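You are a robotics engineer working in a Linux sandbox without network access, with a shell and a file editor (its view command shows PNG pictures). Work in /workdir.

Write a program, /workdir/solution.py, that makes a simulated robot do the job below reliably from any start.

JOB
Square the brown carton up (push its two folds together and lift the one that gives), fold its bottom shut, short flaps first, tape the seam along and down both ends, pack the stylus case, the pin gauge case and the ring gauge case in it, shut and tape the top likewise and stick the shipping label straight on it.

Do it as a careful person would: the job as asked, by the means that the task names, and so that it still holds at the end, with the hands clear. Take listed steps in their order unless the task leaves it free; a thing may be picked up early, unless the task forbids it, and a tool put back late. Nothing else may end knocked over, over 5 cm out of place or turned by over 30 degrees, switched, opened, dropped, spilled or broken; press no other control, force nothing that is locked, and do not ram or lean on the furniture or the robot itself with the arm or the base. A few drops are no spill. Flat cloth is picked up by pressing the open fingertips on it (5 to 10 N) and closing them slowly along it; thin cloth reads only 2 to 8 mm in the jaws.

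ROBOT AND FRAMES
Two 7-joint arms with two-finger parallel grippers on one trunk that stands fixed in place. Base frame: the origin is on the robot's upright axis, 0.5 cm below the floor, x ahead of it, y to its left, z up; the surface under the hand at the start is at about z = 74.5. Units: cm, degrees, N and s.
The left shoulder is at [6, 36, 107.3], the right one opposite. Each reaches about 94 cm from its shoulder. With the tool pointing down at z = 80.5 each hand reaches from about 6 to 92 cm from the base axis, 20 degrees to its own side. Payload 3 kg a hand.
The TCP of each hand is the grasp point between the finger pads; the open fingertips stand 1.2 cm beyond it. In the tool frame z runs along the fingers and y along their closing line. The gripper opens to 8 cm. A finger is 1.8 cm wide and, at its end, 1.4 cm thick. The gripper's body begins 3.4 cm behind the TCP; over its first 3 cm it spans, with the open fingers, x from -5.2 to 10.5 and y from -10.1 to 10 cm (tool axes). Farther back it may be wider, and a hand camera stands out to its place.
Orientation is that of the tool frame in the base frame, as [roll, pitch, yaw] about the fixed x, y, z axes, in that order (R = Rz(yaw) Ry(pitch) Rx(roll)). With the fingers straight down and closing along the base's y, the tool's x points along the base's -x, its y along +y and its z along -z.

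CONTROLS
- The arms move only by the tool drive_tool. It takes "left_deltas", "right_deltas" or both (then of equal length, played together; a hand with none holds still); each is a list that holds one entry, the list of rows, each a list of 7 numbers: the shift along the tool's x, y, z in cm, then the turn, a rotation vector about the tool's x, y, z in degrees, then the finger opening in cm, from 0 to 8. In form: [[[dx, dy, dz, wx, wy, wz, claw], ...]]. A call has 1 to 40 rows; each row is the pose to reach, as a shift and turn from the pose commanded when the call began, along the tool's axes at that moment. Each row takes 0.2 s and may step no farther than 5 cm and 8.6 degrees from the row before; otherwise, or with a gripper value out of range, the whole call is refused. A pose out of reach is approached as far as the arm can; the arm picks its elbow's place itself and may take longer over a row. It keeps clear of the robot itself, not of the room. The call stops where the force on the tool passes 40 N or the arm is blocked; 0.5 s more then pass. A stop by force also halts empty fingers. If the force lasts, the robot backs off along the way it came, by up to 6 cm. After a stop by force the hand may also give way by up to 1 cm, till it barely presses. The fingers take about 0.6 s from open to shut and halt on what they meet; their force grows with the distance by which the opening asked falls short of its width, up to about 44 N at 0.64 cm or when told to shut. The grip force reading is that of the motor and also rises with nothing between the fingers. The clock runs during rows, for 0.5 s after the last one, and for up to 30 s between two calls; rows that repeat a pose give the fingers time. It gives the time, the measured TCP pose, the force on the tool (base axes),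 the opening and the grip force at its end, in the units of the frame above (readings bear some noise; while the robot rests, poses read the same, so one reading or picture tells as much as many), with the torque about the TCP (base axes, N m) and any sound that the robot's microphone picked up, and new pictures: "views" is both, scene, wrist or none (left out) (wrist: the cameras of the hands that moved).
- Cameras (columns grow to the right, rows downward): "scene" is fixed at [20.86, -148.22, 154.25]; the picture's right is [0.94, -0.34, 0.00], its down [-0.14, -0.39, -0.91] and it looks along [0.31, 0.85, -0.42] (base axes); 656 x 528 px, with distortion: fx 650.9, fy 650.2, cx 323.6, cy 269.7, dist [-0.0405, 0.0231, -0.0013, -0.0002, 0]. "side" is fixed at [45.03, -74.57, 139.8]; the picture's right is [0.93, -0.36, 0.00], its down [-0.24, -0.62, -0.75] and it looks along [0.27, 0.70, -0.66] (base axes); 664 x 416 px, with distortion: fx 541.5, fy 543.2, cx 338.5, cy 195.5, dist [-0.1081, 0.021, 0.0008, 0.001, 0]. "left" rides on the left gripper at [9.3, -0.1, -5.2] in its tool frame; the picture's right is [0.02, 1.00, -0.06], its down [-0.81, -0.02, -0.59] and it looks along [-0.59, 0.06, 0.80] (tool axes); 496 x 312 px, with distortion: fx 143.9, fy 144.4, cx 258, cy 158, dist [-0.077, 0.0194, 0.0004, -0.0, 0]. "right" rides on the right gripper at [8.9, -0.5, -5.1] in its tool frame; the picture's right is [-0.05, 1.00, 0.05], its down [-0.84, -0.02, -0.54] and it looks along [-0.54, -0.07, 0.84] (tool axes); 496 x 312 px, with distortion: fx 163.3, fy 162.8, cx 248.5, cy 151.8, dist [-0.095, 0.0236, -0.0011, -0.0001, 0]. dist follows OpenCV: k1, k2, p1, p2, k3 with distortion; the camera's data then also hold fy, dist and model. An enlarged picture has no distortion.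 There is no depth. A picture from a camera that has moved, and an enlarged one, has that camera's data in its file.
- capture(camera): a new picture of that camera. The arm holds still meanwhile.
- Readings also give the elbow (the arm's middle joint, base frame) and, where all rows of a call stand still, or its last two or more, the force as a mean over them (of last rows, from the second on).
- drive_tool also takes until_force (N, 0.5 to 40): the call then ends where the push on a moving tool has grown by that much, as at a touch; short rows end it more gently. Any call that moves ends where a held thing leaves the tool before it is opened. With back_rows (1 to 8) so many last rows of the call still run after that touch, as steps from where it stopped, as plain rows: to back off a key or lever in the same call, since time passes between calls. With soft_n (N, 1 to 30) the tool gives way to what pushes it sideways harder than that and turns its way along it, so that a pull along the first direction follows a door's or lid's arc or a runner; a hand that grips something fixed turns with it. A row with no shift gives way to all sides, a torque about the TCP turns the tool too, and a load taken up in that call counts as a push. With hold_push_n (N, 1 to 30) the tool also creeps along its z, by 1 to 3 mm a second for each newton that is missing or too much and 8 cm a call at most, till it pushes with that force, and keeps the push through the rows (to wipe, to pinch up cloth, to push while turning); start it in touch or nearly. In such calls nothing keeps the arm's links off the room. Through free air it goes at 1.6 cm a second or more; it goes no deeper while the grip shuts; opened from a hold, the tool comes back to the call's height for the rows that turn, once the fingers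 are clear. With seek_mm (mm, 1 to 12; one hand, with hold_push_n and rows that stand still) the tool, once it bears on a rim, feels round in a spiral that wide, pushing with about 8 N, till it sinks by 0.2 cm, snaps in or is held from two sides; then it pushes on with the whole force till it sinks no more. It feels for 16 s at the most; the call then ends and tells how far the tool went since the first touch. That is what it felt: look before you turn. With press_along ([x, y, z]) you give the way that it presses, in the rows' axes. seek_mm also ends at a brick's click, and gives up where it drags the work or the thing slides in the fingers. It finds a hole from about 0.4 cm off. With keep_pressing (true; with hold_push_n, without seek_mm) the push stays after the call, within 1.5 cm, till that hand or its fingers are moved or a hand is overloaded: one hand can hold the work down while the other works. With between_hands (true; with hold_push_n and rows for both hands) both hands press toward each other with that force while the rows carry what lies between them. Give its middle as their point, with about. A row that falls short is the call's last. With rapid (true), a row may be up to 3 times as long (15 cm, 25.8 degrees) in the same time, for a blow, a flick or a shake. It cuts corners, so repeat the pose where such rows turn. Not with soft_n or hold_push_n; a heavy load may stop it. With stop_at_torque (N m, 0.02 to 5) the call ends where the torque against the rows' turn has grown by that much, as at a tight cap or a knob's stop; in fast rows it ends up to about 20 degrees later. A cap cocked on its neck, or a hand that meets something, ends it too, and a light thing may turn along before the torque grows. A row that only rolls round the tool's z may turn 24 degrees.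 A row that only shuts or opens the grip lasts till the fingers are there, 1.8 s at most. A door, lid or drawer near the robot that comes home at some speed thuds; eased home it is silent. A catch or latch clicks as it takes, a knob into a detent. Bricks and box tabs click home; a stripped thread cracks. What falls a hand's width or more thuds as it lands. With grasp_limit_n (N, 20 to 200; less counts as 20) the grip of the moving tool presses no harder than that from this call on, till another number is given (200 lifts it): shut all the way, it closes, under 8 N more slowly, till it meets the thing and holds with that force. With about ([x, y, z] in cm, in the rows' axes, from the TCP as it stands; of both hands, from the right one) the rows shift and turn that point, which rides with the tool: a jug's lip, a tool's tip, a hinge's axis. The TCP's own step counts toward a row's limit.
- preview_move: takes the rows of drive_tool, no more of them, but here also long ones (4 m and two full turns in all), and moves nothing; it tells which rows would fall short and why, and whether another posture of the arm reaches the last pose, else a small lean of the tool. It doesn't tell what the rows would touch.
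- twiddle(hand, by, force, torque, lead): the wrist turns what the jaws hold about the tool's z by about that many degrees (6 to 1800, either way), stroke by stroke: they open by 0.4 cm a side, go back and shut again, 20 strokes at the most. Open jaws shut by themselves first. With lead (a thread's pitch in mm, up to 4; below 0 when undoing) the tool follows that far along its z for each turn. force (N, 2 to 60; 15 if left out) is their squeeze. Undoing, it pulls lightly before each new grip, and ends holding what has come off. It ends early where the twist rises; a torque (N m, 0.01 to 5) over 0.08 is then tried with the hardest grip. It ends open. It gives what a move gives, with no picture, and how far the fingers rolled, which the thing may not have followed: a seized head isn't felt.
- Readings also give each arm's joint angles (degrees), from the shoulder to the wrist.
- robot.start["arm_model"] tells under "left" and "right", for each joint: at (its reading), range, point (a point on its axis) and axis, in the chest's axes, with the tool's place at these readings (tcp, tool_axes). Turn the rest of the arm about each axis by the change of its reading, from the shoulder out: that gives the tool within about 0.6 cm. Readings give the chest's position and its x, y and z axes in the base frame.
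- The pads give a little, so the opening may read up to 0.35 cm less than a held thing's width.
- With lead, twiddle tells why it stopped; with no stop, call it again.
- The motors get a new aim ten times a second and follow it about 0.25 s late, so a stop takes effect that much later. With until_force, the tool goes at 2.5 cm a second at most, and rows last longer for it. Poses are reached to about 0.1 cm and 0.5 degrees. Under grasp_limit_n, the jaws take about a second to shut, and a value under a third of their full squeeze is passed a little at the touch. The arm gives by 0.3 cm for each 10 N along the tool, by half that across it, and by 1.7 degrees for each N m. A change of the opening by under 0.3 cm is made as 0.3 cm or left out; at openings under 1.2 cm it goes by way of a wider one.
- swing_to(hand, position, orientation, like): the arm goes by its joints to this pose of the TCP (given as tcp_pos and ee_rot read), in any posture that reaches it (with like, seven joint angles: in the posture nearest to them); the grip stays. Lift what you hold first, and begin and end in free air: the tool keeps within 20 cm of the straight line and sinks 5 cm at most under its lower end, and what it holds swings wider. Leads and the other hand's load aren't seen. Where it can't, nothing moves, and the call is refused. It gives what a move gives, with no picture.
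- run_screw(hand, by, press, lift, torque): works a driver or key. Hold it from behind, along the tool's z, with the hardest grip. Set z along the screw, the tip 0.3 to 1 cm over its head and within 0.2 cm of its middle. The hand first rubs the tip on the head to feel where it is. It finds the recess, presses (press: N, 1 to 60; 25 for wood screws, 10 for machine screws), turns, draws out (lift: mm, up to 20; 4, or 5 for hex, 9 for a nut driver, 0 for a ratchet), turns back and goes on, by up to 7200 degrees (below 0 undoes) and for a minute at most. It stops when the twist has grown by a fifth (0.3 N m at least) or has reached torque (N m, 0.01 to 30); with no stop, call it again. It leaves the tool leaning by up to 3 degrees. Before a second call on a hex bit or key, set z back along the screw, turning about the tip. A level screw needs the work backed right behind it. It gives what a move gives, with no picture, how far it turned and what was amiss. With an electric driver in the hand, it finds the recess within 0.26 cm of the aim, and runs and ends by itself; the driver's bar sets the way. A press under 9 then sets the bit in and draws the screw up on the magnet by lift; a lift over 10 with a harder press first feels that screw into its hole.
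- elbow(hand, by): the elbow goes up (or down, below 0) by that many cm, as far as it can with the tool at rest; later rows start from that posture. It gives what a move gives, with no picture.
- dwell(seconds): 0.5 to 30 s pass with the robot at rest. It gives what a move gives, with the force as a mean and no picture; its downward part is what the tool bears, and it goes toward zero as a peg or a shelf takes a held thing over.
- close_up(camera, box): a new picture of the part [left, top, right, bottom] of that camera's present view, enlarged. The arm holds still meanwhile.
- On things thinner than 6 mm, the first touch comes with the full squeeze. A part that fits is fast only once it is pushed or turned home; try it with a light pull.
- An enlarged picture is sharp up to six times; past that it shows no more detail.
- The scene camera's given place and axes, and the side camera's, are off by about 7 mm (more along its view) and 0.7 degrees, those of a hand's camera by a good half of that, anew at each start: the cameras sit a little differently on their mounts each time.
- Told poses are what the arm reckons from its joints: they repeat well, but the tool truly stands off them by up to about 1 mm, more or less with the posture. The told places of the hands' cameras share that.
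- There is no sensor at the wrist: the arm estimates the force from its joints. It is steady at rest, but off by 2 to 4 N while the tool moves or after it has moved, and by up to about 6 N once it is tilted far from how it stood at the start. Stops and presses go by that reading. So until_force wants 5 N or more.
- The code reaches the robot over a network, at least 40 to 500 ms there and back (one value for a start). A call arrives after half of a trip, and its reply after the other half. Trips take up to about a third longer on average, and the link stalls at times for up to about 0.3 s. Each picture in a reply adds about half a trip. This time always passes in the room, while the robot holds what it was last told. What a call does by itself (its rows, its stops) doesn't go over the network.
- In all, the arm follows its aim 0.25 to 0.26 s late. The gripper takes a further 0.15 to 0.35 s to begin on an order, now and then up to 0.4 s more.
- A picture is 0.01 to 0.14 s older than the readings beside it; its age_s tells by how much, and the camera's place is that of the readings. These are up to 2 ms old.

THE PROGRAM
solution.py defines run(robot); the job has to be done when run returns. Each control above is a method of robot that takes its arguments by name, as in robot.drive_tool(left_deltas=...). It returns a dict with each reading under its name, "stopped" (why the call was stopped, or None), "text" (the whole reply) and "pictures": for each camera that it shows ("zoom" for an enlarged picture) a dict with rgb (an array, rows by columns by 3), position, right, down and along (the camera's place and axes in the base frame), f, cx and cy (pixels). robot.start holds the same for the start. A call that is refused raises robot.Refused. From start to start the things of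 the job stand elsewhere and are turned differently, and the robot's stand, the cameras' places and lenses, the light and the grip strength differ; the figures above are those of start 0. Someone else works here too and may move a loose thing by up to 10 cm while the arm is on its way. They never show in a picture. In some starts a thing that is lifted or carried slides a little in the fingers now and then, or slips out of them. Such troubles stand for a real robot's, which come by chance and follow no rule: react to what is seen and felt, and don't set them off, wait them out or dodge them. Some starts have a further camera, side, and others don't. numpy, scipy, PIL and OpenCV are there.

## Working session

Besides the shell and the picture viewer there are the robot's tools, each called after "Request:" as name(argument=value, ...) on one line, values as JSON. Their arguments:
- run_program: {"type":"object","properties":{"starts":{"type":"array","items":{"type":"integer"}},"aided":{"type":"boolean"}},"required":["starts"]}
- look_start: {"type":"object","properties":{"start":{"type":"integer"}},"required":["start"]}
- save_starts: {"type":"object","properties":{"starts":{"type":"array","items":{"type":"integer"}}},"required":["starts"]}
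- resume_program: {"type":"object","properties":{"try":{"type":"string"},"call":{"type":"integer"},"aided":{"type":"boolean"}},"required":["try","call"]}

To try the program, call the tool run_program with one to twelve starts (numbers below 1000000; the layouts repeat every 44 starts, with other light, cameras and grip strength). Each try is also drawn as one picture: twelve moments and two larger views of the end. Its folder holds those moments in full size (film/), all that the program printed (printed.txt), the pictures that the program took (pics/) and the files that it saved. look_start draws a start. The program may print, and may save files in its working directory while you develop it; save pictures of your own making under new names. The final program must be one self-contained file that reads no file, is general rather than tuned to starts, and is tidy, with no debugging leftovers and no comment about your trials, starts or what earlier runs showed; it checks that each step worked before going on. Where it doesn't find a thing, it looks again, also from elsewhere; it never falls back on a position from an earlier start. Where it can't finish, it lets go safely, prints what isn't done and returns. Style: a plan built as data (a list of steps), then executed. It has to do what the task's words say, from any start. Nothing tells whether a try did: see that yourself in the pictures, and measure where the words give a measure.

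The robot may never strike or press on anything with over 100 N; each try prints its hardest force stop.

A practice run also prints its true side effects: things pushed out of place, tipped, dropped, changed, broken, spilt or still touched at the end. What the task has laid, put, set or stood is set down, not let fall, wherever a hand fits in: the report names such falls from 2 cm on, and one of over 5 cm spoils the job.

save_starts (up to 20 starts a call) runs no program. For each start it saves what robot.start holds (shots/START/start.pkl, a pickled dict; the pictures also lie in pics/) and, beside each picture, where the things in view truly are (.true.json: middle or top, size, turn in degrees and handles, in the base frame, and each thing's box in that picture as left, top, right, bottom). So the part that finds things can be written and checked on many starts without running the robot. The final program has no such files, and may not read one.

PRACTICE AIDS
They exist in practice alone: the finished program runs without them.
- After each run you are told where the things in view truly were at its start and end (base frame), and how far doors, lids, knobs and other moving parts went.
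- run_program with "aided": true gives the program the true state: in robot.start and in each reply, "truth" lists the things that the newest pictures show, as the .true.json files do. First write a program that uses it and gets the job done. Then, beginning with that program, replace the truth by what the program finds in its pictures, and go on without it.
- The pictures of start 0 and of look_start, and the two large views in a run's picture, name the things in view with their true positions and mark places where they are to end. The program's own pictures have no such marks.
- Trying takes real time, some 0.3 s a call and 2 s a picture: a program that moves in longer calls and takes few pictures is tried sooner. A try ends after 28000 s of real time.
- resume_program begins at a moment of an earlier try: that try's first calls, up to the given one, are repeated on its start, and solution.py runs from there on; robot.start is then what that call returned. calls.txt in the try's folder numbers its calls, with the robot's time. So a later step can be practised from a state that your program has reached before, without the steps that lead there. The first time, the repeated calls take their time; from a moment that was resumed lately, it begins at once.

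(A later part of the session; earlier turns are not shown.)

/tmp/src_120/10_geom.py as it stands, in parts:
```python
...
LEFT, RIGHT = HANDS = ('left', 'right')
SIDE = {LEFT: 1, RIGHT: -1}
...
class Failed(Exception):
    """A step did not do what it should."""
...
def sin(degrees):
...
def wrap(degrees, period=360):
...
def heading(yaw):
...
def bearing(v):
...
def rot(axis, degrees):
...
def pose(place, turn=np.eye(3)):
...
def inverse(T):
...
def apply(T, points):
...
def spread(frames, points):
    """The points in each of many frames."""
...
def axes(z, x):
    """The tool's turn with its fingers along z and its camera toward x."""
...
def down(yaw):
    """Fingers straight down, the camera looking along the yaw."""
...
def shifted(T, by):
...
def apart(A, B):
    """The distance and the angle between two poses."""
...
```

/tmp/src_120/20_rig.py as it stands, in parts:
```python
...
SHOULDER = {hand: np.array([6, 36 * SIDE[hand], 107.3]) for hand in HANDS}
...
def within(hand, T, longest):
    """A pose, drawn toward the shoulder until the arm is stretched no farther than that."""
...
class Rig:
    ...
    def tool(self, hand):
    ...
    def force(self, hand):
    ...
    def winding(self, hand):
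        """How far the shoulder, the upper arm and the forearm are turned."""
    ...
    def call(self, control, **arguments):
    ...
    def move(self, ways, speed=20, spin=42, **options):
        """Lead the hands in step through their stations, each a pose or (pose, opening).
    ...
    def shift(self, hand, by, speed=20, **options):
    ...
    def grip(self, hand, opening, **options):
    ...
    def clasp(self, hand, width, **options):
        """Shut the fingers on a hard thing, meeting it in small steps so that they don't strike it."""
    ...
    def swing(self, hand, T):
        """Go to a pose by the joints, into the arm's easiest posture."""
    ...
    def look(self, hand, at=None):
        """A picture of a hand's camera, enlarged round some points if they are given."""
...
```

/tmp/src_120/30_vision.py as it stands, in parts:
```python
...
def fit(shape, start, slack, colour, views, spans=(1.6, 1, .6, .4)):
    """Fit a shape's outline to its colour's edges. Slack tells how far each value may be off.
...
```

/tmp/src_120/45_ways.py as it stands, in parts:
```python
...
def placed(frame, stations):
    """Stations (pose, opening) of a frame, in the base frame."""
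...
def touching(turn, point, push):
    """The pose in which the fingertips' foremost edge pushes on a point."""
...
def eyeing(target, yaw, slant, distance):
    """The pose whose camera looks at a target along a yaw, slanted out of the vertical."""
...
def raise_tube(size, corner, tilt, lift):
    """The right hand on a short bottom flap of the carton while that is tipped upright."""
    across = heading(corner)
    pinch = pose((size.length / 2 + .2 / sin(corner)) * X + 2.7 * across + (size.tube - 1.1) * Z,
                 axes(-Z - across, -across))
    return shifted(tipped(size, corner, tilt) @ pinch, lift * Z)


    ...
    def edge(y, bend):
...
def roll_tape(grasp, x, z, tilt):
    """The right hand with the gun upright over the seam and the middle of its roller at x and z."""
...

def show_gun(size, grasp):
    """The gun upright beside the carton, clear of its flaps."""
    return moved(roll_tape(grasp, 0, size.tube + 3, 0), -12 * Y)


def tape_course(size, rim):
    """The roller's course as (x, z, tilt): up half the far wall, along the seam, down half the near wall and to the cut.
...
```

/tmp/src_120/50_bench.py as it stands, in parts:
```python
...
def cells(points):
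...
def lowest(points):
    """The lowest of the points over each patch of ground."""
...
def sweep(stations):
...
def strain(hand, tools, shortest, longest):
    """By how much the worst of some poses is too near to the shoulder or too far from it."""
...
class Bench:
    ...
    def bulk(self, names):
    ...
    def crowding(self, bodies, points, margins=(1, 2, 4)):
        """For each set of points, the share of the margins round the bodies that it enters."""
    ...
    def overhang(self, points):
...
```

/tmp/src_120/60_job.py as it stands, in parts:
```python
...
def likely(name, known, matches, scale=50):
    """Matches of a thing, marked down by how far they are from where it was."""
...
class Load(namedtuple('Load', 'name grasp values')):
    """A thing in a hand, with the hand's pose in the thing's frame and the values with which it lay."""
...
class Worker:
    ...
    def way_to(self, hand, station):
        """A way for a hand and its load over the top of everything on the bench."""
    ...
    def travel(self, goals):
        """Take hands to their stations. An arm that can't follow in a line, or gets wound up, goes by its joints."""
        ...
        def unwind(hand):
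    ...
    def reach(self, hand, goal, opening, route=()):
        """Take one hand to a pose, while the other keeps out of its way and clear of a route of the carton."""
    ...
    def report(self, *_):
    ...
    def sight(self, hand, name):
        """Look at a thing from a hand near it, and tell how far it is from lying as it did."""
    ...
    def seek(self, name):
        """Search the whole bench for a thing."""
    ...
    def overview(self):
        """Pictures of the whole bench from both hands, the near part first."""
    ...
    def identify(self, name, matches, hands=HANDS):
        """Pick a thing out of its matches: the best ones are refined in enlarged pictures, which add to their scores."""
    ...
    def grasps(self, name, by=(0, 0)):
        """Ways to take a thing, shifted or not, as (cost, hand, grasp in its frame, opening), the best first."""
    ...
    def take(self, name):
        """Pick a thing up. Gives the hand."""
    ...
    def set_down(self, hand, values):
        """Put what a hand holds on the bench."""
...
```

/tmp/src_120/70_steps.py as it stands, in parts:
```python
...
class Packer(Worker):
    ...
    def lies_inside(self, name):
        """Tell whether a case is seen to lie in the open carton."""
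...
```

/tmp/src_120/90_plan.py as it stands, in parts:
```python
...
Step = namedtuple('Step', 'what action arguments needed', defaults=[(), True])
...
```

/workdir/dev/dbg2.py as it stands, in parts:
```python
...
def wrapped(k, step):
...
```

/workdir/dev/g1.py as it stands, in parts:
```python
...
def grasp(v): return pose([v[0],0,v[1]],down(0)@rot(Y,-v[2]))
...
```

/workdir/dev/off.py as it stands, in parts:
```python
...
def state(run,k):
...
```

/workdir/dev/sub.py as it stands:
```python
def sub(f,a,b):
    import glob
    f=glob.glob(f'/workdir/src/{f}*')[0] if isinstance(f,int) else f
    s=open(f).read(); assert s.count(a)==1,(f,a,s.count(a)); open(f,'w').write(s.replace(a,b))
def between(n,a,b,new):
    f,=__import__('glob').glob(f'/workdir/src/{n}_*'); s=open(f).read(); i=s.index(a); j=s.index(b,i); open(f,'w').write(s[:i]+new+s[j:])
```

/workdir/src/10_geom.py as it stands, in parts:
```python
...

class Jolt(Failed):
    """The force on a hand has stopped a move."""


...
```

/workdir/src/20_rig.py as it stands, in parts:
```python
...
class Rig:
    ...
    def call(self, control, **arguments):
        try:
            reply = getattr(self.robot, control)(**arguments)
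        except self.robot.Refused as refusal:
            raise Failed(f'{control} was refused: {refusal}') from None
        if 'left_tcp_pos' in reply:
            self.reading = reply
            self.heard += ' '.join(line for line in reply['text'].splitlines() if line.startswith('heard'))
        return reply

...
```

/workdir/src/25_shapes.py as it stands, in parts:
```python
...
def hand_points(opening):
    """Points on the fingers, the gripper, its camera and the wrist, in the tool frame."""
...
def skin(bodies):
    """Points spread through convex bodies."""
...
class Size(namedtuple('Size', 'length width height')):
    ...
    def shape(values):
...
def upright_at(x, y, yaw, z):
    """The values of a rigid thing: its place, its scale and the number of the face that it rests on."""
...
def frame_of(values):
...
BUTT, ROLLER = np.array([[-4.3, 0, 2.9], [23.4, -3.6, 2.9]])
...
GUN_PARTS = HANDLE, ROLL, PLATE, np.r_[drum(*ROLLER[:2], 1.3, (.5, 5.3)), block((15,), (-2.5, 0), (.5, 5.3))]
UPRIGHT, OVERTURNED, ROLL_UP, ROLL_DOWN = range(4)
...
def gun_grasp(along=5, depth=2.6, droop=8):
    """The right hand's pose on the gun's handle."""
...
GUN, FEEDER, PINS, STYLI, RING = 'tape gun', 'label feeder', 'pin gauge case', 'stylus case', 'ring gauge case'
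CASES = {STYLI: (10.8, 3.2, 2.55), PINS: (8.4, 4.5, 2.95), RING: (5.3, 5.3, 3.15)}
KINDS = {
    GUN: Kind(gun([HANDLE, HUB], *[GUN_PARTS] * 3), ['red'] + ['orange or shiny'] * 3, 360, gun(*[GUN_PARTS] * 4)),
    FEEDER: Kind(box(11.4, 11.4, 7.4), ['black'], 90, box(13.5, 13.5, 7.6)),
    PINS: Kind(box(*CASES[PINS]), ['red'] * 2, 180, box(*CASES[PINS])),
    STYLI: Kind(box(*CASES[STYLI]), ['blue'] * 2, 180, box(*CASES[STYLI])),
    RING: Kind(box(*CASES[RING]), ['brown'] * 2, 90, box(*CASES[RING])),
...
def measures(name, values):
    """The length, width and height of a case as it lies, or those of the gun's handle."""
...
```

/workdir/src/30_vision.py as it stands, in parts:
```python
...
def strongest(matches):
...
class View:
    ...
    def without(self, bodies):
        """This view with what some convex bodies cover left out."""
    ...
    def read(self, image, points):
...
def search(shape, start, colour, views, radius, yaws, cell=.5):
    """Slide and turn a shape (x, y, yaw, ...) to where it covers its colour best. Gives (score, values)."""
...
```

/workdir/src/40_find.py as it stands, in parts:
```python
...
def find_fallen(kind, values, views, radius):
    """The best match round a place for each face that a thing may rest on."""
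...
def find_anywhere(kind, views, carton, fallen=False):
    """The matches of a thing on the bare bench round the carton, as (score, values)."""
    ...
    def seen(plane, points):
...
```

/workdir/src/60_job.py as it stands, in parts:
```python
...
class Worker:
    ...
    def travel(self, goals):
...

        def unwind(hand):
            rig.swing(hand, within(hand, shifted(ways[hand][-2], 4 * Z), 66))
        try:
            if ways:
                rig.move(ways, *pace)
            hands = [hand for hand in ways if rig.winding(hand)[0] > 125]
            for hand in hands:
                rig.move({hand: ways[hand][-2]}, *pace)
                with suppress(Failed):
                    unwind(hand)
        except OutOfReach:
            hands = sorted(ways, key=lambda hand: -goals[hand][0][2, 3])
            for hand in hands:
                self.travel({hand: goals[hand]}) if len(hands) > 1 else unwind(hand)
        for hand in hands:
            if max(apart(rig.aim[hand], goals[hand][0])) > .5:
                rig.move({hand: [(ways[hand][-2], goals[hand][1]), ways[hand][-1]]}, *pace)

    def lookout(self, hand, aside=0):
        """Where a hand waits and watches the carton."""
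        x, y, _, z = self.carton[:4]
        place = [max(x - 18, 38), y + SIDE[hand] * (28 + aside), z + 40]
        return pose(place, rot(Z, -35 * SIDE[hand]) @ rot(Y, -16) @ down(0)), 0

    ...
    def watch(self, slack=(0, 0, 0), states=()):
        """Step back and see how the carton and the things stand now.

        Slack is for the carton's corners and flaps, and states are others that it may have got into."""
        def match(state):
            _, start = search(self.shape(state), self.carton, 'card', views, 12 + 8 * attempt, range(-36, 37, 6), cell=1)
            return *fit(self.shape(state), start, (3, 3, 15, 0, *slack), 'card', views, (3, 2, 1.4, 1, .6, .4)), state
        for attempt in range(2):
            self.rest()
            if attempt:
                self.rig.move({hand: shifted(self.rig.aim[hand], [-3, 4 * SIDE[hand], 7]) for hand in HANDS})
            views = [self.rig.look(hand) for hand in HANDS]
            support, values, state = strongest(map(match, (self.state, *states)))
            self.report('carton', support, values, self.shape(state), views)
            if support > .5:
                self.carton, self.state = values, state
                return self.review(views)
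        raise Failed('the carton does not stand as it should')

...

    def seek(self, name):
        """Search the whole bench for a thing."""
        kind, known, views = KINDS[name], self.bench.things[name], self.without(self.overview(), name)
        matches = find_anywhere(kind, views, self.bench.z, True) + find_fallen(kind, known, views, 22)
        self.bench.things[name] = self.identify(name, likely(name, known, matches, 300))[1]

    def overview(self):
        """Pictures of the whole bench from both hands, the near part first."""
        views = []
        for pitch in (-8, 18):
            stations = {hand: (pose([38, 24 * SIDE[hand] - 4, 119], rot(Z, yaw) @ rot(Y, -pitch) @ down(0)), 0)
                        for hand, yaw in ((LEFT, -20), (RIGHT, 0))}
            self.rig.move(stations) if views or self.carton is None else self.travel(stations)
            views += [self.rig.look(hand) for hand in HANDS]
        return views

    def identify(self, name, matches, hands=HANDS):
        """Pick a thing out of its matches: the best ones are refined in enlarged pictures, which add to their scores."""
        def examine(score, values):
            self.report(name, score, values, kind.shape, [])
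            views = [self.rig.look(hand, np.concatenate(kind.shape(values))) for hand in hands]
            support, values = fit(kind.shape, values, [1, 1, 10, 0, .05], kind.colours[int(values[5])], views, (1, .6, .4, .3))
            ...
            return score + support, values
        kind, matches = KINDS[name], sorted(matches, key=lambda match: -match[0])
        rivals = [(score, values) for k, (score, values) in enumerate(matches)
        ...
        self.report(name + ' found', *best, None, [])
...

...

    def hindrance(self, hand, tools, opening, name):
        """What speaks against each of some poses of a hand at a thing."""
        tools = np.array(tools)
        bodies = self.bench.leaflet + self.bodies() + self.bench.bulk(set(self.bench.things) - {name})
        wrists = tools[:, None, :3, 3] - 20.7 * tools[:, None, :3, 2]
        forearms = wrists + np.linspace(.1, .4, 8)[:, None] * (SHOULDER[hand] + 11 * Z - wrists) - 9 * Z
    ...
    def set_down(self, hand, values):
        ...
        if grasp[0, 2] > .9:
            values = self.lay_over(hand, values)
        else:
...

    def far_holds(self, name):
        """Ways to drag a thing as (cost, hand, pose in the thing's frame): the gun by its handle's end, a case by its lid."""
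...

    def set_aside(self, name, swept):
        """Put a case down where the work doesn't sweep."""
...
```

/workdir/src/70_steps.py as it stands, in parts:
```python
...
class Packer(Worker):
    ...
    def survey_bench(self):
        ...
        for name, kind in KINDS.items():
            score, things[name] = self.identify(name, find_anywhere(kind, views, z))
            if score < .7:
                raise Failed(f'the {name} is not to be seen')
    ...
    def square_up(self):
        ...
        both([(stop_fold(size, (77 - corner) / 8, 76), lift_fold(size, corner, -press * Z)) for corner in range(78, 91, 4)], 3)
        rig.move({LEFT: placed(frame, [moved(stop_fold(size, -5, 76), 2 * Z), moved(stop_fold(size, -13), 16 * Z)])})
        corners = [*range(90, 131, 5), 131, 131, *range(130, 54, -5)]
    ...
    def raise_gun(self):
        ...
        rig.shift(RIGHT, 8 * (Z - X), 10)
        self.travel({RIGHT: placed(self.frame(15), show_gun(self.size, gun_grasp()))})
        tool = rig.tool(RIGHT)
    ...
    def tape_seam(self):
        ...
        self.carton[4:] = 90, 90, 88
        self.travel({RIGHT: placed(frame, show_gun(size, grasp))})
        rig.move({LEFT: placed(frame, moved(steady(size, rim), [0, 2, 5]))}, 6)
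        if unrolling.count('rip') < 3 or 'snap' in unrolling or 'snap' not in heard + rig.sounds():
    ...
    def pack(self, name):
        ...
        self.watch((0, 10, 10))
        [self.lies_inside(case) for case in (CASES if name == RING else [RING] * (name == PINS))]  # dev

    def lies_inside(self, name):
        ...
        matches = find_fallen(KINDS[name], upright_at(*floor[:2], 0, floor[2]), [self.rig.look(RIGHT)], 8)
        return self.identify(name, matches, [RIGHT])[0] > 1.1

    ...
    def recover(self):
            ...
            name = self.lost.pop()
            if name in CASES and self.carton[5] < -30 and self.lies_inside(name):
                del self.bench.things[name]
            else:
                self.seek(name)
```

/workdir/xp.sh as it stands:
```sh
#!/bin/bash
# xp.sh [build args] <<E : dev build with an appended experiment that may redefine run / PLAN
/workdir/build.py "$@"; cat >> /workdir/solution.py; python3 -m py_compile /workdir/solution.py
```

View /tmp/m.png

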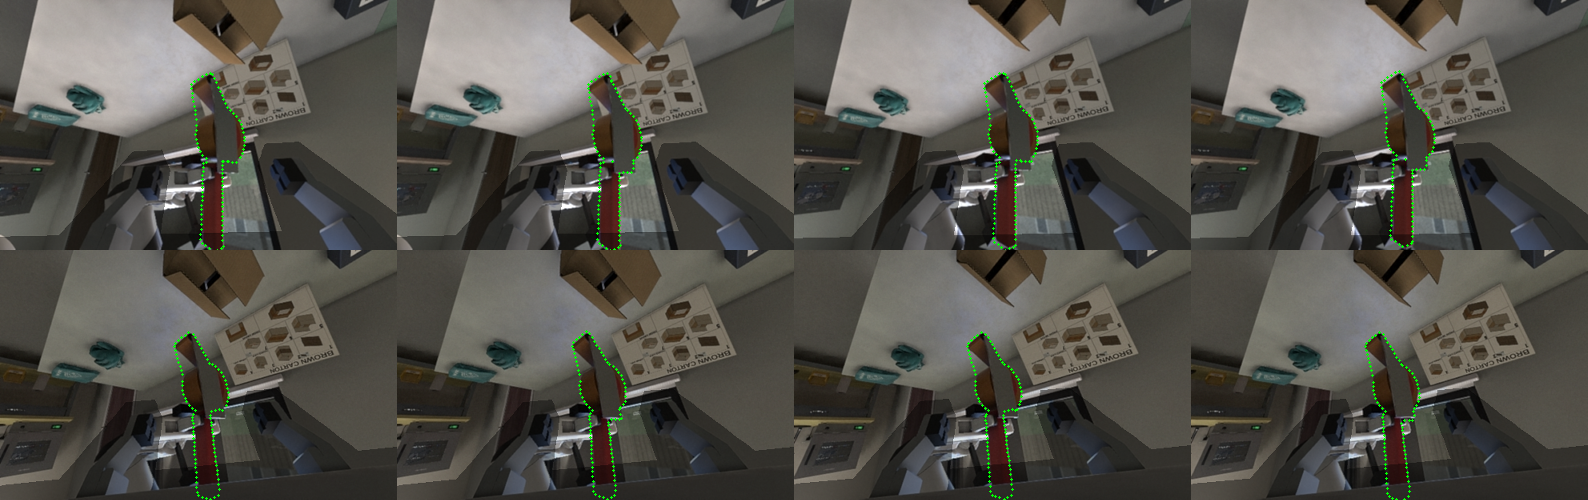

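```bash
cd /workdir && cat > /tmp/e.py <<'E'
exec(open('dev/sub.py').read())
# travel
sub(60,"rig.swing(hand, within(hand, shifted(ways[hand][-2], 4 * Z), 66))","""rig.move({hand: within(hand, shifted(rig.aim[hand], max(ways[hand][-2][2, 3] + 12 - rig.aim[hand][2, 3], 0) * Z), 64)}, *pace)
            rig.swing(hand, within(hand, shifted(ways[hand][-2], 12 * Z), 64))""")
between(60,"        def unwind(hand):","    def lookout",'''        def unwind(hand):
            high = within(hand, shifted(ways[hand][-2], 13 * Z), 64)
            with suppress(OutOfReach):
                rig.move({hand: within(hand, shifted(rig.aim[hand], (high - rig.aim[hand])[2, 3] * Z), 69)}, *pace)
            rig.swing(hand, high)
        try:
            if ways:
                rig.move(ways, *pace)
            hands = [hand for hand in ways if rig.winding(hand)[0] > 125]
            for hand in hands:
                with suppress(Refusal):
                    unwind(hand)
        except OutOfReach:
            hands = sorted(ways, key=lambda hand: -goals[hand][0][2, 3])
            for hand in hands:
                self.travel({hand: goals[hand]}) if len(hands) > 1 else unwind(hand)
        for hand in hands:
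            if max(apart(rig.aim[hand], goals[hand][0])) > .5:
                rig.move({hand: [(ways[hand][-2], goals[hand][1]), ways[hand][-1]]}, *pace)
        if any(np.linalg.norm(rig.force(hand)) > 20 for hand in ways):
            raise Failed('a hand has met something on its way')

''')
sub(10,"class Jolt(Failed)",'''class Refusal(Failed):
    """The robot would not take a call."""


class Jolt(Failed)''')
sub(20,"raise Failed(f'{control} was refused","raise Refusal(f'{control} was refused")
sub(60,"if support > .5:\n                self.carton","if support > .5 - .13 * attempt:\n                self.carton")
between(60,"    def seek(self","    def overview",'''    def seek(self, name):
        """Search the whole bench for a thing, and tell whether it is clearly seen."""
        kind, known, views = KINDS[name], self.bench.things[name], self.without(self.overview(), name)
        matches = find_anywhere(kind, views, self.carton, True) + find_fallen(kind, known, views, 26)
        score, self.bench.things[name] = self.identify(name, likely(name, known, matches, 300), hidden=self.bodies())
        return score > 1.1

''')
between(60,"    def identify(self","        kind, matches = KINDS",'''    def identify(self, name, matches, hands=HANDS, hidden=()):
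        """Pick a thing out of its matches: the best ones are refined in enlarged pictures, which add to their scores."""
        def examine(score, values):
            self.report(name, score, values, kind.shape, [])
            colour = kind.colours[int(values[5])]
            views = [self.rig.look(hand, np.concatenate(kind.shape(values))).without(hidden) for hand in hands]
            support, values = strongest(fit(kind.shape, start, [1, 1, 10, 0, .05], colour, views, (1, .6, .4, .3))
                                        for start in (values, search(kind.shape, values, colour, views, 3, range(-12, 13, 4))[1]))
            self.report(name, support, values, kind.shape, views)
            return score + support, values
''')
sub(60,'''    def hindrance(self, hand, tools, opening, name):
        """What speaks against each of some poses of a hand at a thing."""
        tools = np.array(tools)
        bodies = self.bench.leaflet + self.bodies() + self.bench.bulk(set(self.bench.things) - {name})
''','''    def others(self, name):
        return self.bench.leaflet + self.bodies() + self.bench.bulk(set(self.bench.things) - {name})

    def hindrance(self, hand, tools, opening, name):
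        """What speaks against each of some poses of a hand at a thing."""
        tools, bodies = np.array(tools), self.others(name)
''')
sub(60,"values = self.lay_over(hand, values)","values = self.lay_over()")
between(60,"    def far_holds(self","    def set_aside",'''    def butt_hold(self, by=(0, 0)):
        """The best way to take the gun, shifted or not, by its handle's end."""
        values = self.bench.things[GUN] + [*by, 0, 0, 0, 0]
        forms = np.array(list(product((0, 180), range(-35, 36, 5), range(-24, 25, 6) if self.gun_home is None else [0])))
        holds = [pose(BUTT + abs(roll) / 30 * Z, rot(X, roll) @ rot(Y, -pitch) @ down(back + 180 * values[5]))
                 for back, pitch, roll in forms]
        tools = frame_of(values) @ holds
        costs = (self.hindrance(RIGHT, tools, 6, GUN) + abs(forms) @ [.03, .03, .15]
                 + 30 * self.bench.crowding(KINDS[GUN].bulk(values)[1:], spread(tools, hand_points(6)), (1,)))
        return costs.min(), RIGHT, holds[costs.argmin()], 6

    def far_holds(self, name):
        """Ways to drag a thing: with the shut fingertips on its top, or the gun by its handle's end."""
        values = self.bench.things[name]
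        length, width, height = measures(name, values)
        frame, tops = frame_of(values), [(3 * abs(share), [share * (length - width), 0, height]) for share in (0, -.4, .4)]
        if name == GUN:
            tops = [(10, [*KINDS[GUN].bulk(np.r_[0, 0, 0, 0, values[4:]])[1].mean(0)[:2] * [.95, .7], 5.8])]
            yield self.butt_hold()
        for hand, (cost, top) in product(HANDS, tops):
            point = apply(frame, top)
            yaw = bearing(point - SHOULDER[hand])
            forms = list(product((0, -30, 30, -60, 60, 90), range(-10, 41, 5)))
            tools = [touching(rot(Z, yaw - SIDE[hand] * turn) @ rot(Y, -pitch) @ down(0), point, -Z) for turn, pitch in forms]
            costs = self.hindrance(hand, tools, 0, name) + np.abs(forms).sum(1) / 30 + cost
            yield costs.min(), hand, inverse(frame) @ tools[costs.argmin()], 0

    def free_up(self, name):
        """Bring a thing that no hand can pick up to where one can."""
        values, fallen = self.bench.things[name], name == GUN and self.gun_home is not None
        _, hand, hold, opening = min(self.far_holds(name), key=lambda way: way[0])
        above = shifted(frame_of(values) @ hold @ pose(-5 * Z), (14 if name == GUN else 6) * Z)
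        if fallen:
            above = eyeing(apply(frame_of(values), 8 * X), bearing(values[[0, 1, 3]] - SHOULDER[hand]), 15, 38)
        self.reach(hand, within(hand, above, 69 - 3 * fallen), 8)
        if self.sight(hand, name) > 1.5 + fallen:
            return
        if values[5] in (ROLL_UP, ROLL_DOWN):
            self.tip_gun(hand)
        elif fallen and opening:
            self.right_gun(hold)
        else:
            self.draw_near(name, hand, hold, opening)

    def tip_gun(self, hand):
        """Push the gun that stands on edge over onto its plate."""
        values = self.bench.things[GUN]
        frame, over = frame_of(values), Y if values[5] == ROLL_UP else -Y
        way = [pose(apply(frame, [11.5, 0, 9.7] + by * over), down(wrap(values[2], 180))) for by in (-7, 7)]
        self.reach(hand, way[0], 0)
        self.rig.move({hand: [way[1], shifted(way[1], 6 * Z)]}, 5)
        values[:2], values[5] = apply(frame, 7 * over)[:2], UPRIGHT

    def right_gun(self, hold):
        """Lift the fallen gun by its handle's end, so that it swings down in a light grip, and lay it back right side up."""
        rig, values = self.rig, self.bench.things[GUN]
        goal, yaw = frame_of(values) @ hold, bearing(np.cross(hold[:3, 1], Z))
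        self.reach(RIGHT, goal @ pose(-4 * Z), 6)
        if rig.move({RIGHT: goal}, 6, until_force=12) or rig.clasp(RIGHT, measures(GUN, values)[1], grasp_limit_n=20) < 1:
            raise Failed('the tape gun is not between the fingers')
        hanging = pose(BUTT, rot(Y, -90) @ down(yaw + 180 * values[5]))
        self.held[RIGHT] = Load(GUN, hanging, self.bench.things.pop(GUN))
        rig.move({RIGHT: [within(RIGHT, frame_of(values) @ pose([along, 0, up], down(yaw)), 65) for along, up in ((0, 18), (9, 32))]}, 8)
        self.set_down(RIGHT, self.gun_home)

    def lay_over(self):
        """Stand the hanging gun on its head on a free spot and lower its handle, in a grip that keeps it from rolling.

        Gives the values with which it comes to lie."""
        rig, bench, turn = self.rig, self.bench, rot(Y, 90) @ self.held[RIGHT].grasp[:3, :3]
        spots = np.array([upright_at(*spot, bench.z) for spot in product(range(42, 72, 4), range(-72, -20, 4), range(-60, 121, 20))])
        frames = np.array([frame_of(values) for values in spots])
        points = spread(frames, np.concatenate(GUN_PARTS) * [1, 1, 0])
        costs = (sum(self.hindrance(RIGHT, frames @ T, 6, GUN) for T in (pose([24.5, 0, 32], turn), pose(BUTT, turn), gun_grasp()))
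                 + 20 * bench.crowding(self.others(GUN), points, (2, 5, 9)) + bench.clutter[cells(points)].sum(1)
                 + bench.overhang(points - 12 * bench.edge[0]) + np.linalg.norm((spots - self.gun_home)[:, :3] / [20, 20, 60], axis=1))
        head = frames[costs.argmin()] @ pose(24.5 * X)
        self.reach(RIGHT, head @ pose(32 * Z, turn), 0)
        rig.shift(RIGHT, -5 * Z, 1, until_force=5, grasp_limit_n=200)
        length = rig.tool(RIGHT)[2, 3] - bench.z
        rig.move({RIGHT: [head @ pose(rot(Y, slope) @ [-length, 0, BUTT[2]], turn) for slope in range(85, -1, -5)]}, 7)
        return spots[costs.argmin()]

    def draw_near(self, name, hand, hold, opening):
        """Drag a thing to where it is easier to take, which is mostly toward the robot."""
        rig, bench, values = self.rig, self.bench, self.bench.things[name]
        goal, fallen = frame_of(values) @ hold, name == GUN and not opening
        turns, lengths = (range(-180, 180, 20), (8, 14, 22)) if fallen else (range(-80, 81, 20), [14 if opening else 9])
        points = np.r_[lowest(skin(KINDS[name].bulk(values))), sweep([(goal, 0)])]

        def cost(by):
            ways = self.grasps(name, by[:2])[:1] + ([self.butt_hold(by[:2])] if fallen else [])
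            return (min(15, *(way[0] for way in ways)) / 10 + bench.overhang(points + by) / 10
                    + bench.crowding(self.others(name), np.linspace(points, points + by, 6)[1:], (0, 0, 1, 3)).sum()
                    + strain(hand, shifted(goal, by)[None], 24, 67) / 3
                    + np.linalg.norm(values[:2] + by[:2] - (self.gun_home if fallen else SHOULDER[hand])[:2]) / 100)
        pull = min((-length * heading(bearing(goal[:3, 3] - SHOULDER[hand]) + turn) for turn, length in product(turns, lengths)), key=cost)
        if fallen:
            self.reach(hand, shifted(goal, 4 * Z), 0)
        if opening:
            rig.move({hand: [(goal @ pose(-4 * Z), opening), goal]}, 6)
            rig.clasp(hand, measures(name, values)[1])
        else:
            rig.move({hand: [(shifted(goal, 2 * Z), 0)] * 3}, 7)
            rig.shift(hand, -3 * Z, .7, until_force=6)
            rig.shift(hand, (-.2 - .15 * fallen) * Z)
        rig.shift(hand, pull, 5)
        rig.grip(hand, opening)
        rig.shift(hand, 4 * Z)
        values[:2] += pull[:2]

''')
sub(70,"find_anywhere(kind, views, z))\n            if score < .7","find_anywhere(kind, views, self.carton))\n            if score < .85")
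sub(70,"""        self.travel({RIGHT: placed(frame, show_gun(size, grasp))})
        rig.move({LEFT""","        rig.move({LEFT")
sub(70,"show_gun(self.size, gun_grasp())","show_gun(self.size, self.rim)")
sub(45,"def show_gun(size, grasp)","def show_gun(size, rim)")
sub(45,"roll_tape(grasp, 0, size.tube + 3, 0)","roll_tape(gun_grasp(), 0, rim + size.flap + 3, 0)")
sub(45,"""    across = heading(corner)
    pinch = pose((size.length / 2 + .2 / sin(corner)) * X + 2.7 * across + (size.tube - 1.1) * Z,
                 axes(-Z - across, -across))""","""    across = heading(max(corner, 62))
    pinch = pose((size.length / 2 + .2 / sin(corner)) * X + (size.width / 2 - 5.2) * heading(corner) + (size.tube - 1.1) * Z,
                 axes(-Z - across, -across))""")
sub(70,"""        [self.lies_inside(case) for case in (CASES if name == RING else [RING] * (name == PINS))]  # dev\n""","")
sub(70,"[RIGHT])[0] > 1.1","[RIGHT])[0] > .75")
sub(70,"""            if name in CASES and self.carton[5] < -30 and self.lies_inside(name):
                del self.bench.things[name]
            else:
                self.seek(name)""","""            over = self.carton[5] < -30 and np.linalg.norm(self.bench.things[name][:2] - self.carton[:2]) < self.size.length
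            if not self.seek(name) and over and self.lies_inside(name):
                del self.bench.things[name]""")
E
python3 /tmp/e.py; grep -n "show_gun" src/*.py; grep -n "def needs_to_seal" -A16 src/45_ways.py; grep -n "def needs_to_open" -A16 src/45_ways.py
```

```text
src/45_ways.py:115:def show_gun(size, rim):
src/70_steps.py:184:        self.travel({RIGHT: placed(self.frame(15), show_gun(self.size, self.rim))})
248:def needs_to_seal(size, rim, grasp):
249-    course = [station for part in tape_course(size, rim).values() for station in (part[0], part[-1])]
250-    taping = [roll_tape(grasp, *station) for station in course]
251-    stations = {hand: [ride_long(size, rim, hand, bend) for bend in (0, 90)] for hand in HANDS}
252-    stations[LEFT] += [hold_shorts(size, rim)[-1], hold_longs(size, rim)[-1], steady(size, rim)]
253-    stations[RIGHT] += taping
254-    for hand in HANDS if rim > size.height + 1 else ():
255-        stations[hand] += [roll_over(size, hand, *step) for step in ((0, 0, 0, 3.5), (40, 90, 10, 0), (30, 180, 0, 3.5))]
256-    gun = np.concatenate([apply(T @ inverse(grasp), np.concatenate(GUN_PARTS)) for T, _ in taping])
257-    spots = spots_at(-6, 18)
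258-    x, y, yaw = spots.T
259-    arms_pass = (x >= 52) & (np.maximum(yaw - 22, -16) <= y) & (y <= np.minimum(yaw, 2))
260-    return Needs(stations, np.r_[footing_of(size, 3), gun], footing_of(size, 4), spots[arms_pass], reach=(21, 68))
261-
262-
263-def needs_to_pack(size):
264-    stations = {hand: [station for long in (0, 1) for station in (
230:def needs_to_open(size):
231-    half, stand = (size.length + size.width) / 2, pose([(cos(57) - 1) * size.width / 2, 0, 0])
232-    footing = block(np.linspace(-half, half, 18), np.linspace(-size.tube / 2, size.tube / 2, 13), (0,))
233-    return Needs({LEFT: [stop_fold(size, -2), stop_fold(size, 0, 60), stop_fold(size, -3, 76)],
234-                  RIGHT: [lift_fold(size, 2, 2 * X), lift_fold(size, 64, X), lift_fold(size, 130, -Z)]
235-                  + [(stand @ raise_tube(size, 57, tilt, 0) @ pose(-3 * Z), 3) for tilt in (90, 45, 0)]},
236-                 np.r_[footing, block((-half - 4,), np.linspace(-12, 12, 13), (4,))], footing * .85, spots_at(-122, -50))
237-
238-
239-def footing_of(size, margin=0.):
240-    return block(np.linspace(-1, 1, 12), np.linspace(-1, 1, 9), (0,)) * [size.length / 2 + margin, size.width / 2 + margin, 0]
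241-
242-
243-def needs_for_shorts(size, rim):
244-    stations = {hand: [push_short(size, rim, hand, 0, 4), push_short(size, rim, hand, 110)] for hand in HANDS}
245-    return Needs(stations, footing_of(size, 3), footing_of(size, 3), spots_at(60, 108))
246-
```

```bash
cd /workdir && cat > dev/x_gun2.py <<'E'
def dropper(kind):
    done = []
    def fn(p):
        rig = p.rig
        p.take(GUN)
        if not done:
            done.append(1); frame = p.frame(15); show = placed(frame, show_gun(p.size, p.rim))
            rig.shift(RIGHT, 8 * (Z - X), 10)
            if kind == 0: rig.move({RIGHT: p.way_to(RIGHT, show)[:4]}, 14, 30); by = 3 * Y
            else: p.travel({RIGHT: show}); by = 3 * X
            if kind == 2:
                p.travel({RIGHT: placed(frame, roll_tape(gun_grasp(), *tape_course(p.size, p.rim)['off'][-1]))})
                rig.move({RIGHT: p.way_to(RIGHT, (frame_of(p.gun_home) @ gun_grasp(), 0))[:2 + int(p.carton[0] * 10) % 2]}, 14, 30); by = 2 * X - 3 * Y
            try: rig.move({RIGHT: [(shifted(rig.aim[RIGHT], by * k), 4 * (k < 3)) for k in (1, 2, 3, 3, 3)]}, 14)
            except Failed: pass
            raise Failed('dropped on purpose')
        p.set_down(RIGHT, p.gun_home)
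    return fn
PLAN = PLAN[:7] + [wrapped(30 + k, Step(f'drop {kind}', dropper(kind))) for k, kind in enumerate((1, 0, 2))] + PLAN[7:]
E
./xp.sh go < dev/x_gun2.py; cat > /tmp/t.py <<'E'
exec(open('/workdir/dev/off.py').read())
class R:
    def __init__(s): s.aim={h:pose([50,0,110],down(0)) for h in HANDS}
    def __getattr__(s,n): return lambda *a,**k: print('  ',n,*[x for x in a if isinstance(x,np.ndarray)]) or (pose([0,0,103.]) if n=='tool' else 2 if n=='clasp' else False)
for run,k,v in (('120_start15',8,[84.2,-15.2,-101]),('120_start18',7,[85.4,-38.8,-138]),('120_start18',7,[62,-40,0]),('120_start18',7,[62,-30,-60])):
    p=state(run,k); p.rig=R(); p.held={}; p.gun_home=state(run,7).bench.things[GUN]; p.bench.things[GUN]=np.r_[v,p.bench.z,1,1]
    p.reach=lambda h,g,o:print('   reach',h,g[:3,3],round(bearing(np.cross(g[:3,1],Z)))); p.sight=lambda *a:0
    for _ in range(3):
        if p.grasps(GUN)[0][0]<11: break
        t=time.time(); print(p.bench.things[GUN],[(round(c,1),h,o) for c,h,_,o in p.far_holds(GUN)]); p.free_up(GUN); print(round(time.time()-t,1),'s')
    print('end',p.bench.things[GUN])
E
python3 /tmp/t.py | grep -v "^   \(move\|grip\|tool\|opening\) *$"
```

```text
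[  84.2   -15.2  -101.     73.79    1.      1.  ] [(np.float64(45.6), 'right', 6), (np.float64(787.0), 'left', 0), (np.float64(10.0), 'right', 0)]
   reach right [ 69.95 -25.44 102.84] 15
   reach right [ 80.02 -26.78  84.79] 7
   shift [-0. -0. -3.]
   shift [-0.   -0.   -0.35]
   shift [ -8.56 -20.27  -0.  ]
   shift [0. 0. 4.]
0.5 s
[  75.64  -35.47 -101.     73.79    1.      1.  ] [(np.float64(0.0), 'right', 6), (np.float64(4065.2), 'left', 0), (np.float64(10.0), 'right', 0)]
   reach right [ 70.17 -43.23 102.84] 0
   reach right [ 76.46 -31.25  80.69] 79
   clasp
   reach right [ 65.75 -31.87 105.79] 100
   shift [-0. -0. -5.]
0.2 s
end [ 70.   -56.   100.    73.79   1.     0.  ]
[  85.4   -38.8  -138.     74.69    1.      1.  ] [(np.float64(51.3), 'right', 6), (np.float64(4699.2), 'left', 0), (np.float64(10.0), 'right', 0)]
   reach right [ 69.55 -43.25 103.74] -2
   reach right [ 75.1  -45.53  85.69] -8
   shift [-0. -0. -3.]
   shift [-0.   -0.   -0.35]
   shift [-21.51  -4.63  -0.  ]
   shift [0. 0. 4.]
0.5 s
[  63.89  -43.43 -138.     74.69    1.      1.  ] [(np.float64(0.0), 'right', 6), (np.float64(1044.7), 'left', 0), (np.float64(10.0), 'right', 0)]
   reach right [ 55.02 -48.41 103.74] -7
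   reach right [ 67.09 -40.55  81.59] 42
   clasp
   reach right [ 76.77 -48.25 106.69] 40
   shift [-0. -0. -5.]
0.2 s
end [ 58.   -64.    40.    74.69   1.     0.  ]
[ 62.   -40.     0.    74.69   1.     1.  ] [(np.float64(5.4), 'right', 6), (np.float64(2824.1), 'left', 0), (np.float64(10.0), 'right', 0)]
   reach right [ 67.05 -39.79 103.74] -4
   reach right [ 57.7  -40.    81.59] 0
   clasp
   reach right [ 65.75 -39.87 106.69] -80
   shift [-0. -0. -5.]
0.2 s
end [ 70.   -64.   100.    74.69   1.     0.  ]
[ 62.   -30.   -60.    74.69   1.     1.  ] [(np.float64(30.0), 'right', 6), (np.float64(1035.5), 'left', 0), (np.float64(10.0), 'right', 0)]
   reach right [ 63.06 -37.24 103.74] 6
   reach right [ 66.44 -41.48  85.69] -5
   shift [-0. -0. -3.]
   shift [-0.   -0.   -0.35]
   shift [  9.24 -19.97  -0.  ]
   shift [0. 0. 4.]
0.5 s
[ 71.24 -49.97 -60.    74.69   1.     1.  ] [(np.float64(0.0), 'right', 6), (np.float64(19304.3), 'left', 0), (np.float64(10.0), 'right', 0)]
   reach right [ 67.57 -54.82 103.74] -12
   reach right [ 69.09 -46.24  81.59] 120
   clasp
   reach right [ 76.77 -48.25 106.69] 40
   shift [-0. -0. -5.]
0.2 s
end [ 58.   -64.    40.    74.69   1.     0.  ]
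```

Request:
run_program(starts=[27,28,29,30,31,32,33,34,35,36])

```text
start 27: the program ran to its end; ended at 1004 s after 626 calls; force stops 0; side effects: none; picture: runs/121_start27/film.png
truly, at the start (base frame, cm): brown carton middle [68.8, -16.5, 74.9], turned -108.0 degrees; stylus case middle [59.3, 0.3, 76.1], turned -2.0 degrees; brown carton inside top [65.0, -15.3, 82.1], turned -108.0 degrees; pin gauge case middle [80.2, 1.3, 76.3], turned -54.0 degrees; ring gauge case middle [59.2, 11.7, 76.4], turned -139.0 degrees; shipping label middle [82.3, 14.2, 82.2], turned -86.0 degrees; brown carton back bottom flap middle [56.6, -27.4, 75.8], turned to 0.0 degrees (shut 90.0, open 0.0); brown carton right bottom flap middle [56.4, -29.3, 75.1], turned to -0.0 degrees (shut 90.0, open 0.0); brown carton back wall middle [64.4, -30.0, 75.8], turned to 178.0 degrees (shut 90.0, open 0.0); brown carton front bottom flap middle [61.0, -14.0, 74.9], turned to 0.0 degrees (shut 90.0, open 0.0); brown carton left bottom flap middle [62.0, -12.3, 75.5], turned to 0.0 degrees (shut 90.0, open 0.0); brown carton left wall middle [69.4, -14.7, 75.5], turned to 2.0 degrees (shut 90.0, open 0.0); brown carton back top flap middle [72.2, -32.5, 75.8], turned to 0.0 degrees (shut 90.0, open 0.0); brown carton left top flap middle [76.8, -17.2, 75.5], turned to 0.0 degrees (shut 90.0, open 0.0); brown carton front top flap middle [76.6, -19.0, 74.9], turned to 0.0 degrees (shut 90.0, open 0.0); label feeder middle [84.9, 14.4, 78.5], turned -86.0 degrees
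truly, at the end (base frame, cm): brown carton middle [45.6, 7.5, 86.4], turned -121.0 degrees; stylus case middle [68.3, 46.0, 76.1], turned -2.0 degrees; brown carton inside top [51.8, 3.7, 90.4], turned -121.0 degrees; pin gauge case middle [58.1, 60.2, 76.3], turned 6.0 degrees; ring gauge case middle [53.8, 40.0, 76.4], turned -169.0 degrees; shipping label middle [86.5, 17.0, 82.2], turned -75.0 degrees; brown carton front bottom flap middle [47.9, 6.1, 93.3], turned to 49.8 degrees (shut 90.0, open 0.0); brown carton right bottom flap middle [48.9, -1.0, 90.8], turned to 86.9 degrees (shut 90.0, open 0.0); brown carton right wall middle [47.0, -4.1, 86.4], turned to 89.7 degrees (shut 90.0, open 0.0); brown carton left bottom flap middle [54.6, 8.4, 90.8], turned to 86.9 degrees (shut 90.0, open 0.0); brown carton back bottom flap middle [55.6, 1.3, 93.4], turned to 48.9 degrees (shut 90.0, open 0.0); brown carton left wall middle [56.5, 11.5, 86.4], turned to 89.7 degrees (shut 90.0, open 0.0); brown carton back wall middle [58.0, -0.1, 86.4], turned to 90.3 degrees (shut 90.0, open 0.0); brown carton right top flap middle [47.0, -4.1, 78.7], turned to -0.0 degrees (shut 90.0, open 0.0); brown carton front top flap middle [45.7, 7.5, 78.3], turned to 1.6 degrees (shut 90.0, open 0.0)
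truly, parts that move: brown carton back bottom flap turns from 90 (shut) to 0 (open) degrees: 0 at the start, 0 to 88.5 on the way, 48.9 at the end; brown carton right bottom flap turns from 90 (shut) to 0 (open) degrees: -0 at the start, -3.4 to 108.8 on the way, 86.9 at the end; brown carton back wall turns from 90 (shut) to 0 (open) degrees: 178 at the start, 45 to 178 on the way, 90.3 at the end; brown carton front bottom flap turns from 90 (shut) to 0 (open) degrees: 0 at the start, 0 to 89.1 on the way, 49.8 at the end; brown carton left bottom flap turns from 90 (shut) to 0 (open) degrees: 0 at the start, 0 to 109.5 on the way, 86.9 at the end; brown carton left wall turns from 90 (shut) to 0 (open) degrees: 2 at the start, 2 to 135 on the way, 89.7 at the end; brown carton back top flap turns from 90 (shut) to 0 (open) degrees: 0 at the start, -1.4 to 1.3 on the way, -1.4 at the end; brown carton left top flap turns from 90 (shut) to 0 (open) degrees: 0 at the start, 0 to 0 on the way, 0 at the end
Could not drop 1: dropped on purpose.
Could not drop 1: a pose is out of reach.
Could not drop 1: the tape gun could not be picked up.
Could not drop 1: the tape gun could not be picked up.
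Could not drop 1: a pose is out of reach.
Could not drop 1: the tape gun could not be picked up.
Not done: drop 1; drop 0; drop 2; tape the bottom; put the tape gun back; turn the carton over; spread the top flaps; pack the stylus case; pack the pin gauge case; pack the ring gauge case; raise the top flaps; fold the short top flaps; fold the long top flaps; tape the top; put the tape gun back; peel the label off the feeder; stick the label on; press the label down; take the hands clear.

start 28: the program ran to its end; ended at 1933 s after 1074 calls; force stops 0; side effects: none; picture: runs/121_start28/film.png
truly, at the start (base frame, cm): brown carton middle [61.8, -11.2, 74.2], turned -54.0 degrees; stylus case middle [64.8, 12.1, 75.4], turned 169.0 degrees; brown carton inside top [58.7, -13.4, 81.3], turned -54.0 degrees; pin gauge case middle [49.1, 8.3, 75.6], turned 11.0 degrees; ring gauge case middle [46.2, 20.8, 75.7], turned -165.0 degrees; shipping label middle [65.4, 26.3, 81.6], turned -52.0 degrees; label feeder middle [67.4, 27.9, 77.8], turned -52.0 degrees; brown carton left bottom flap middle [54.2, -13.5, 74.9], turned to 0.0 degrees (shut 90.0, open 0.0); brown carton front bottom flap middle [55.3, -15.8, 74.2], turned to 0.0 degrees (shut 90.0, open 0.0); yellow lead plug middle [64.5, 44.3, 74.8], turned 154.0 degrees; brown carton left wall middle [60.3, -9.1, 74.9], turned to 2.0 degrees (shut 90.0, open 0.0); brown carton back bottom flap middle [63.4, -27.0, 75.1], turned to 0.0 degrees (shut 90.0, open 0.0); brown carton right bottom flap middle [65.2, -28.8, 74.5], turned to -0.0 degrees (shut 90.0, open 0.0); brown carton back wall middle [69.8, -22.3, 75.1], turned to 178.0 degrees (shut 90.0, open 0.0); brown carton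 left top flap middle [66.4, -4.7, 74.9], turned to 0.0 degrees (shut 90.0, open 0.0); brown carton front top flap middle [68.2, -6.5, 74.2], turned to 0.0 degrees (shut 90.0, open 0.0)
truly, at the end (base frame, cm): brown carton middle [60.5, -2.5, 85.5], turned -168.0 degrees; stylus case middle [32.2, 64.2, 75.4], turned 169.0 degrees; brown carton inside top [62.0, -9.4, 89.3], turned -168.0 degrees; pin gauge case middle [49.9, 40.0, 75.6], turned 11.0 degrees; ring gauge case middle [43.8, 54.0, 75.7], turned -165.0 degrees; shipping label middle [65.4, 26.3, 81.6], turned -52.0 degrees; brown carton front bottom flap middle [61.1, -5.1, 92.2], turned to 48.9 degrees (shut 90.0, open 0.0); brown carton back bottom flap middle [62.9, -13.8, 92.3], turned to 45.7 degrees (shut 90.0, open 0.0); brown carton right bottom flap middle [56.0, -10.7, 89.7], turned to 86.7 degrees (shut 90.0, open 0.0); brown carton right wall middle [52.6, -11.4, 85.5], turned to 89.4 degrees (shut 90.0, open 0.0); brown carton back wall middle [63.4, -16.3, 85.5], turned to 90.6 degrees (shut 90.0, open 0.0); brown carton left bottom flap middle [67.9, -8.1, 89.7], turned to 86.9 degrees (shut 90.0, open 0.0); label feeder middle [67.4, 27.9, 77.8], turned -52.0 degrees
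truly, parts that move: brown carton left bottom flap turns from 90 (shut) to 0 (open) degrees: 0 at the start, 0 to 109.4 on the way, 86.9 at the end; brown carton front bottom flap turns from 90 (shut) to 0 (open) degrees: 0 at the start, 0 to 87 on the way, 48.9 at the end; brown carton left wall turns from 90 (shut) to 0 (open) degrees: 2 at the start, 2 to 134.8 on the way, 89.4 at the end; brown carton back bottom flap turns from 90 (shut) to 0 (open) degrees: 0 at the start, -1.4 to 86.9 on the way, 45.7 at the end; brown carton right bottom flap turns from 90 (shut) to 0 (open) degrees: -0 at the start, -3.5 to 107.9 on the way, 86.7 at the end; brown carton back wall turns from 90 (shut) to 0 (open) degrees: 178 at the start, 45.2 to 178 on the way, 90.6 at the end; brown carton left top flap turns from 90 (shut) to 0 (open) degrees: 0 at the start, 0 to 0 on the way, 0 at the end; brown carton front top flap turns from 90 (shut) to 0 (open) degrees: 0 at the start, -1.9 to 1.9 on the way, 1.9 at the end
Could not drop 1: dropped on purpose.
Could not drop 1: the tape gun could not be picked up.
Could not drop 1: the tape gun could not be picked up.
Could not drop 1: the tape gun could not be picked up.
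Could not drop 1: the tape gun could not be picked up.
Could not drop 1: the tape gun could not be picked up.
Not done: drop 1; drop 0; drop 2; tape the bottom; put the tape gun back; turn the carton over; spread the top flaps; pack the stylus case; pack the pin gauge case; pack the ring gauge case; raise the top flaps; fold the short top flaps; fold the long top flaps; tape the top; put the tape gun back; peel the label off the feeder; stick the label on; press the label down; take the hands clear.

start 29: the program ran to its end; ended at 646 s after 272 calls; force stops 0; side effects: none; picture: runs/121_start29/film.png
truly, at the start (base frame, cm): brown carton middle [58.7, -16.5, 73.7], turned -103.0 degrees; stylus case middle [79.1, 3.3, 74.8], turned -15.0 degrees; brown carton inside top [54.2, -15.5, 80.9], turned -103.0 degrees; pin gauge case middle [63.8, 1.5, 75.0], turned -24.0 degrees; ring gauge case middle [61.3, 10.8, 75.1], turned 149.0 degrees; shipping label middle [87.7, 13.6, 81.1], turned -89.0 degrees; brown carton back wall middle [55.6, -30.2, 74.6], turned to 178.0 degrees (shut 90.0, open 0.0); brown carton back top flap middle [64.1, -32.1, 74.6], turned to 0.0 degrees (shut 90.0, open 0.0); brown carton right wall middle [55.2, -32.2, 74.0], turned to 2.0 degrees (shut 90.0, open 0.0); brown carton right top flap middle [63.3, -34.0, 74.0], turned to -0.0 degrees (shut 90.0, open 0.0); red tape gun middle [59.0, -50.7, 76.5], turned 33.0 degrees; brown carton back bottom flap middle [47.1, -28.3, 74.6], turned to 0.0 degrees (shut 90.0, open 0.0); brown carton right bottom flap middle [47.0, -30.3, 74.0], turned to -0.0 degrees (shut 90.0, open 0.0); brown carton front top flap middle [67.2, -18.4, 73.7], turned to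 0.0 degrees (shut 90.0, open 0.0); brown carton left wall middle [59.1, -14.6, 74.4], turned to 2.0 degrees (shut 90.0, open 0.0); brown carton left top flap middle [67.3, -16.4, 74.4], turned to 0.0 degrees (shut 90.0, open 0.0)
truly, at the end (base frame, cm): brown carton middle [41.3, 18.3, 85.8], turned -105.0 degrees; stylus case middle [58.1, 54.0, 74.8], turned -14.0 degrees; brown carton inside top [48.3, 16.4, 90.4], turned -105.0 degrees; pin gauge case middle [68.0, 39.9, 75.0], turned 6.0 degrees; ring gauge case middle [51.8, 39.9, 75.1], turned -121.0 degrees; shipping label middle [87.7, 13.6, 81.1], turned -89.0 degrees; brown carton front bottom flap middle [44.0, 17.6, 93.3], turned to 50.0 degrees (shut 90.0, open 0.0); brown carton left bottom flap middle [49.7, 21.9, 90.8], turned to 86.8 degrees (shut 90.0, open 0.0); brown carton back bottom flap middle [52.6, 15.3, 93.3], turned to 49.3 degrees (shut 90.0, open 0.0); brown carton right bottom flap middle [46.9, 11.0, 90.8], turned to 86.7 degrees (shut 90.0, open 0.0); brown carton left wall middle [50.6, 25.3, 85.8], turned to 89.9 degrees (shut 90.0, open 0.0); brown carton right wall middle [46.0, 7.5, 85.8], turned to 89.9 degrees (shut 90.0, open 0.0); brown carton back wall middle [55.3, 14.6, 85.8], turned to 90.1 degrees (shut 90.0, open 0.0); brown carton front top flap middle [41.4, 18.2, 77.1], turned to 1.5 degrees (shut 90.0, open 0.0)
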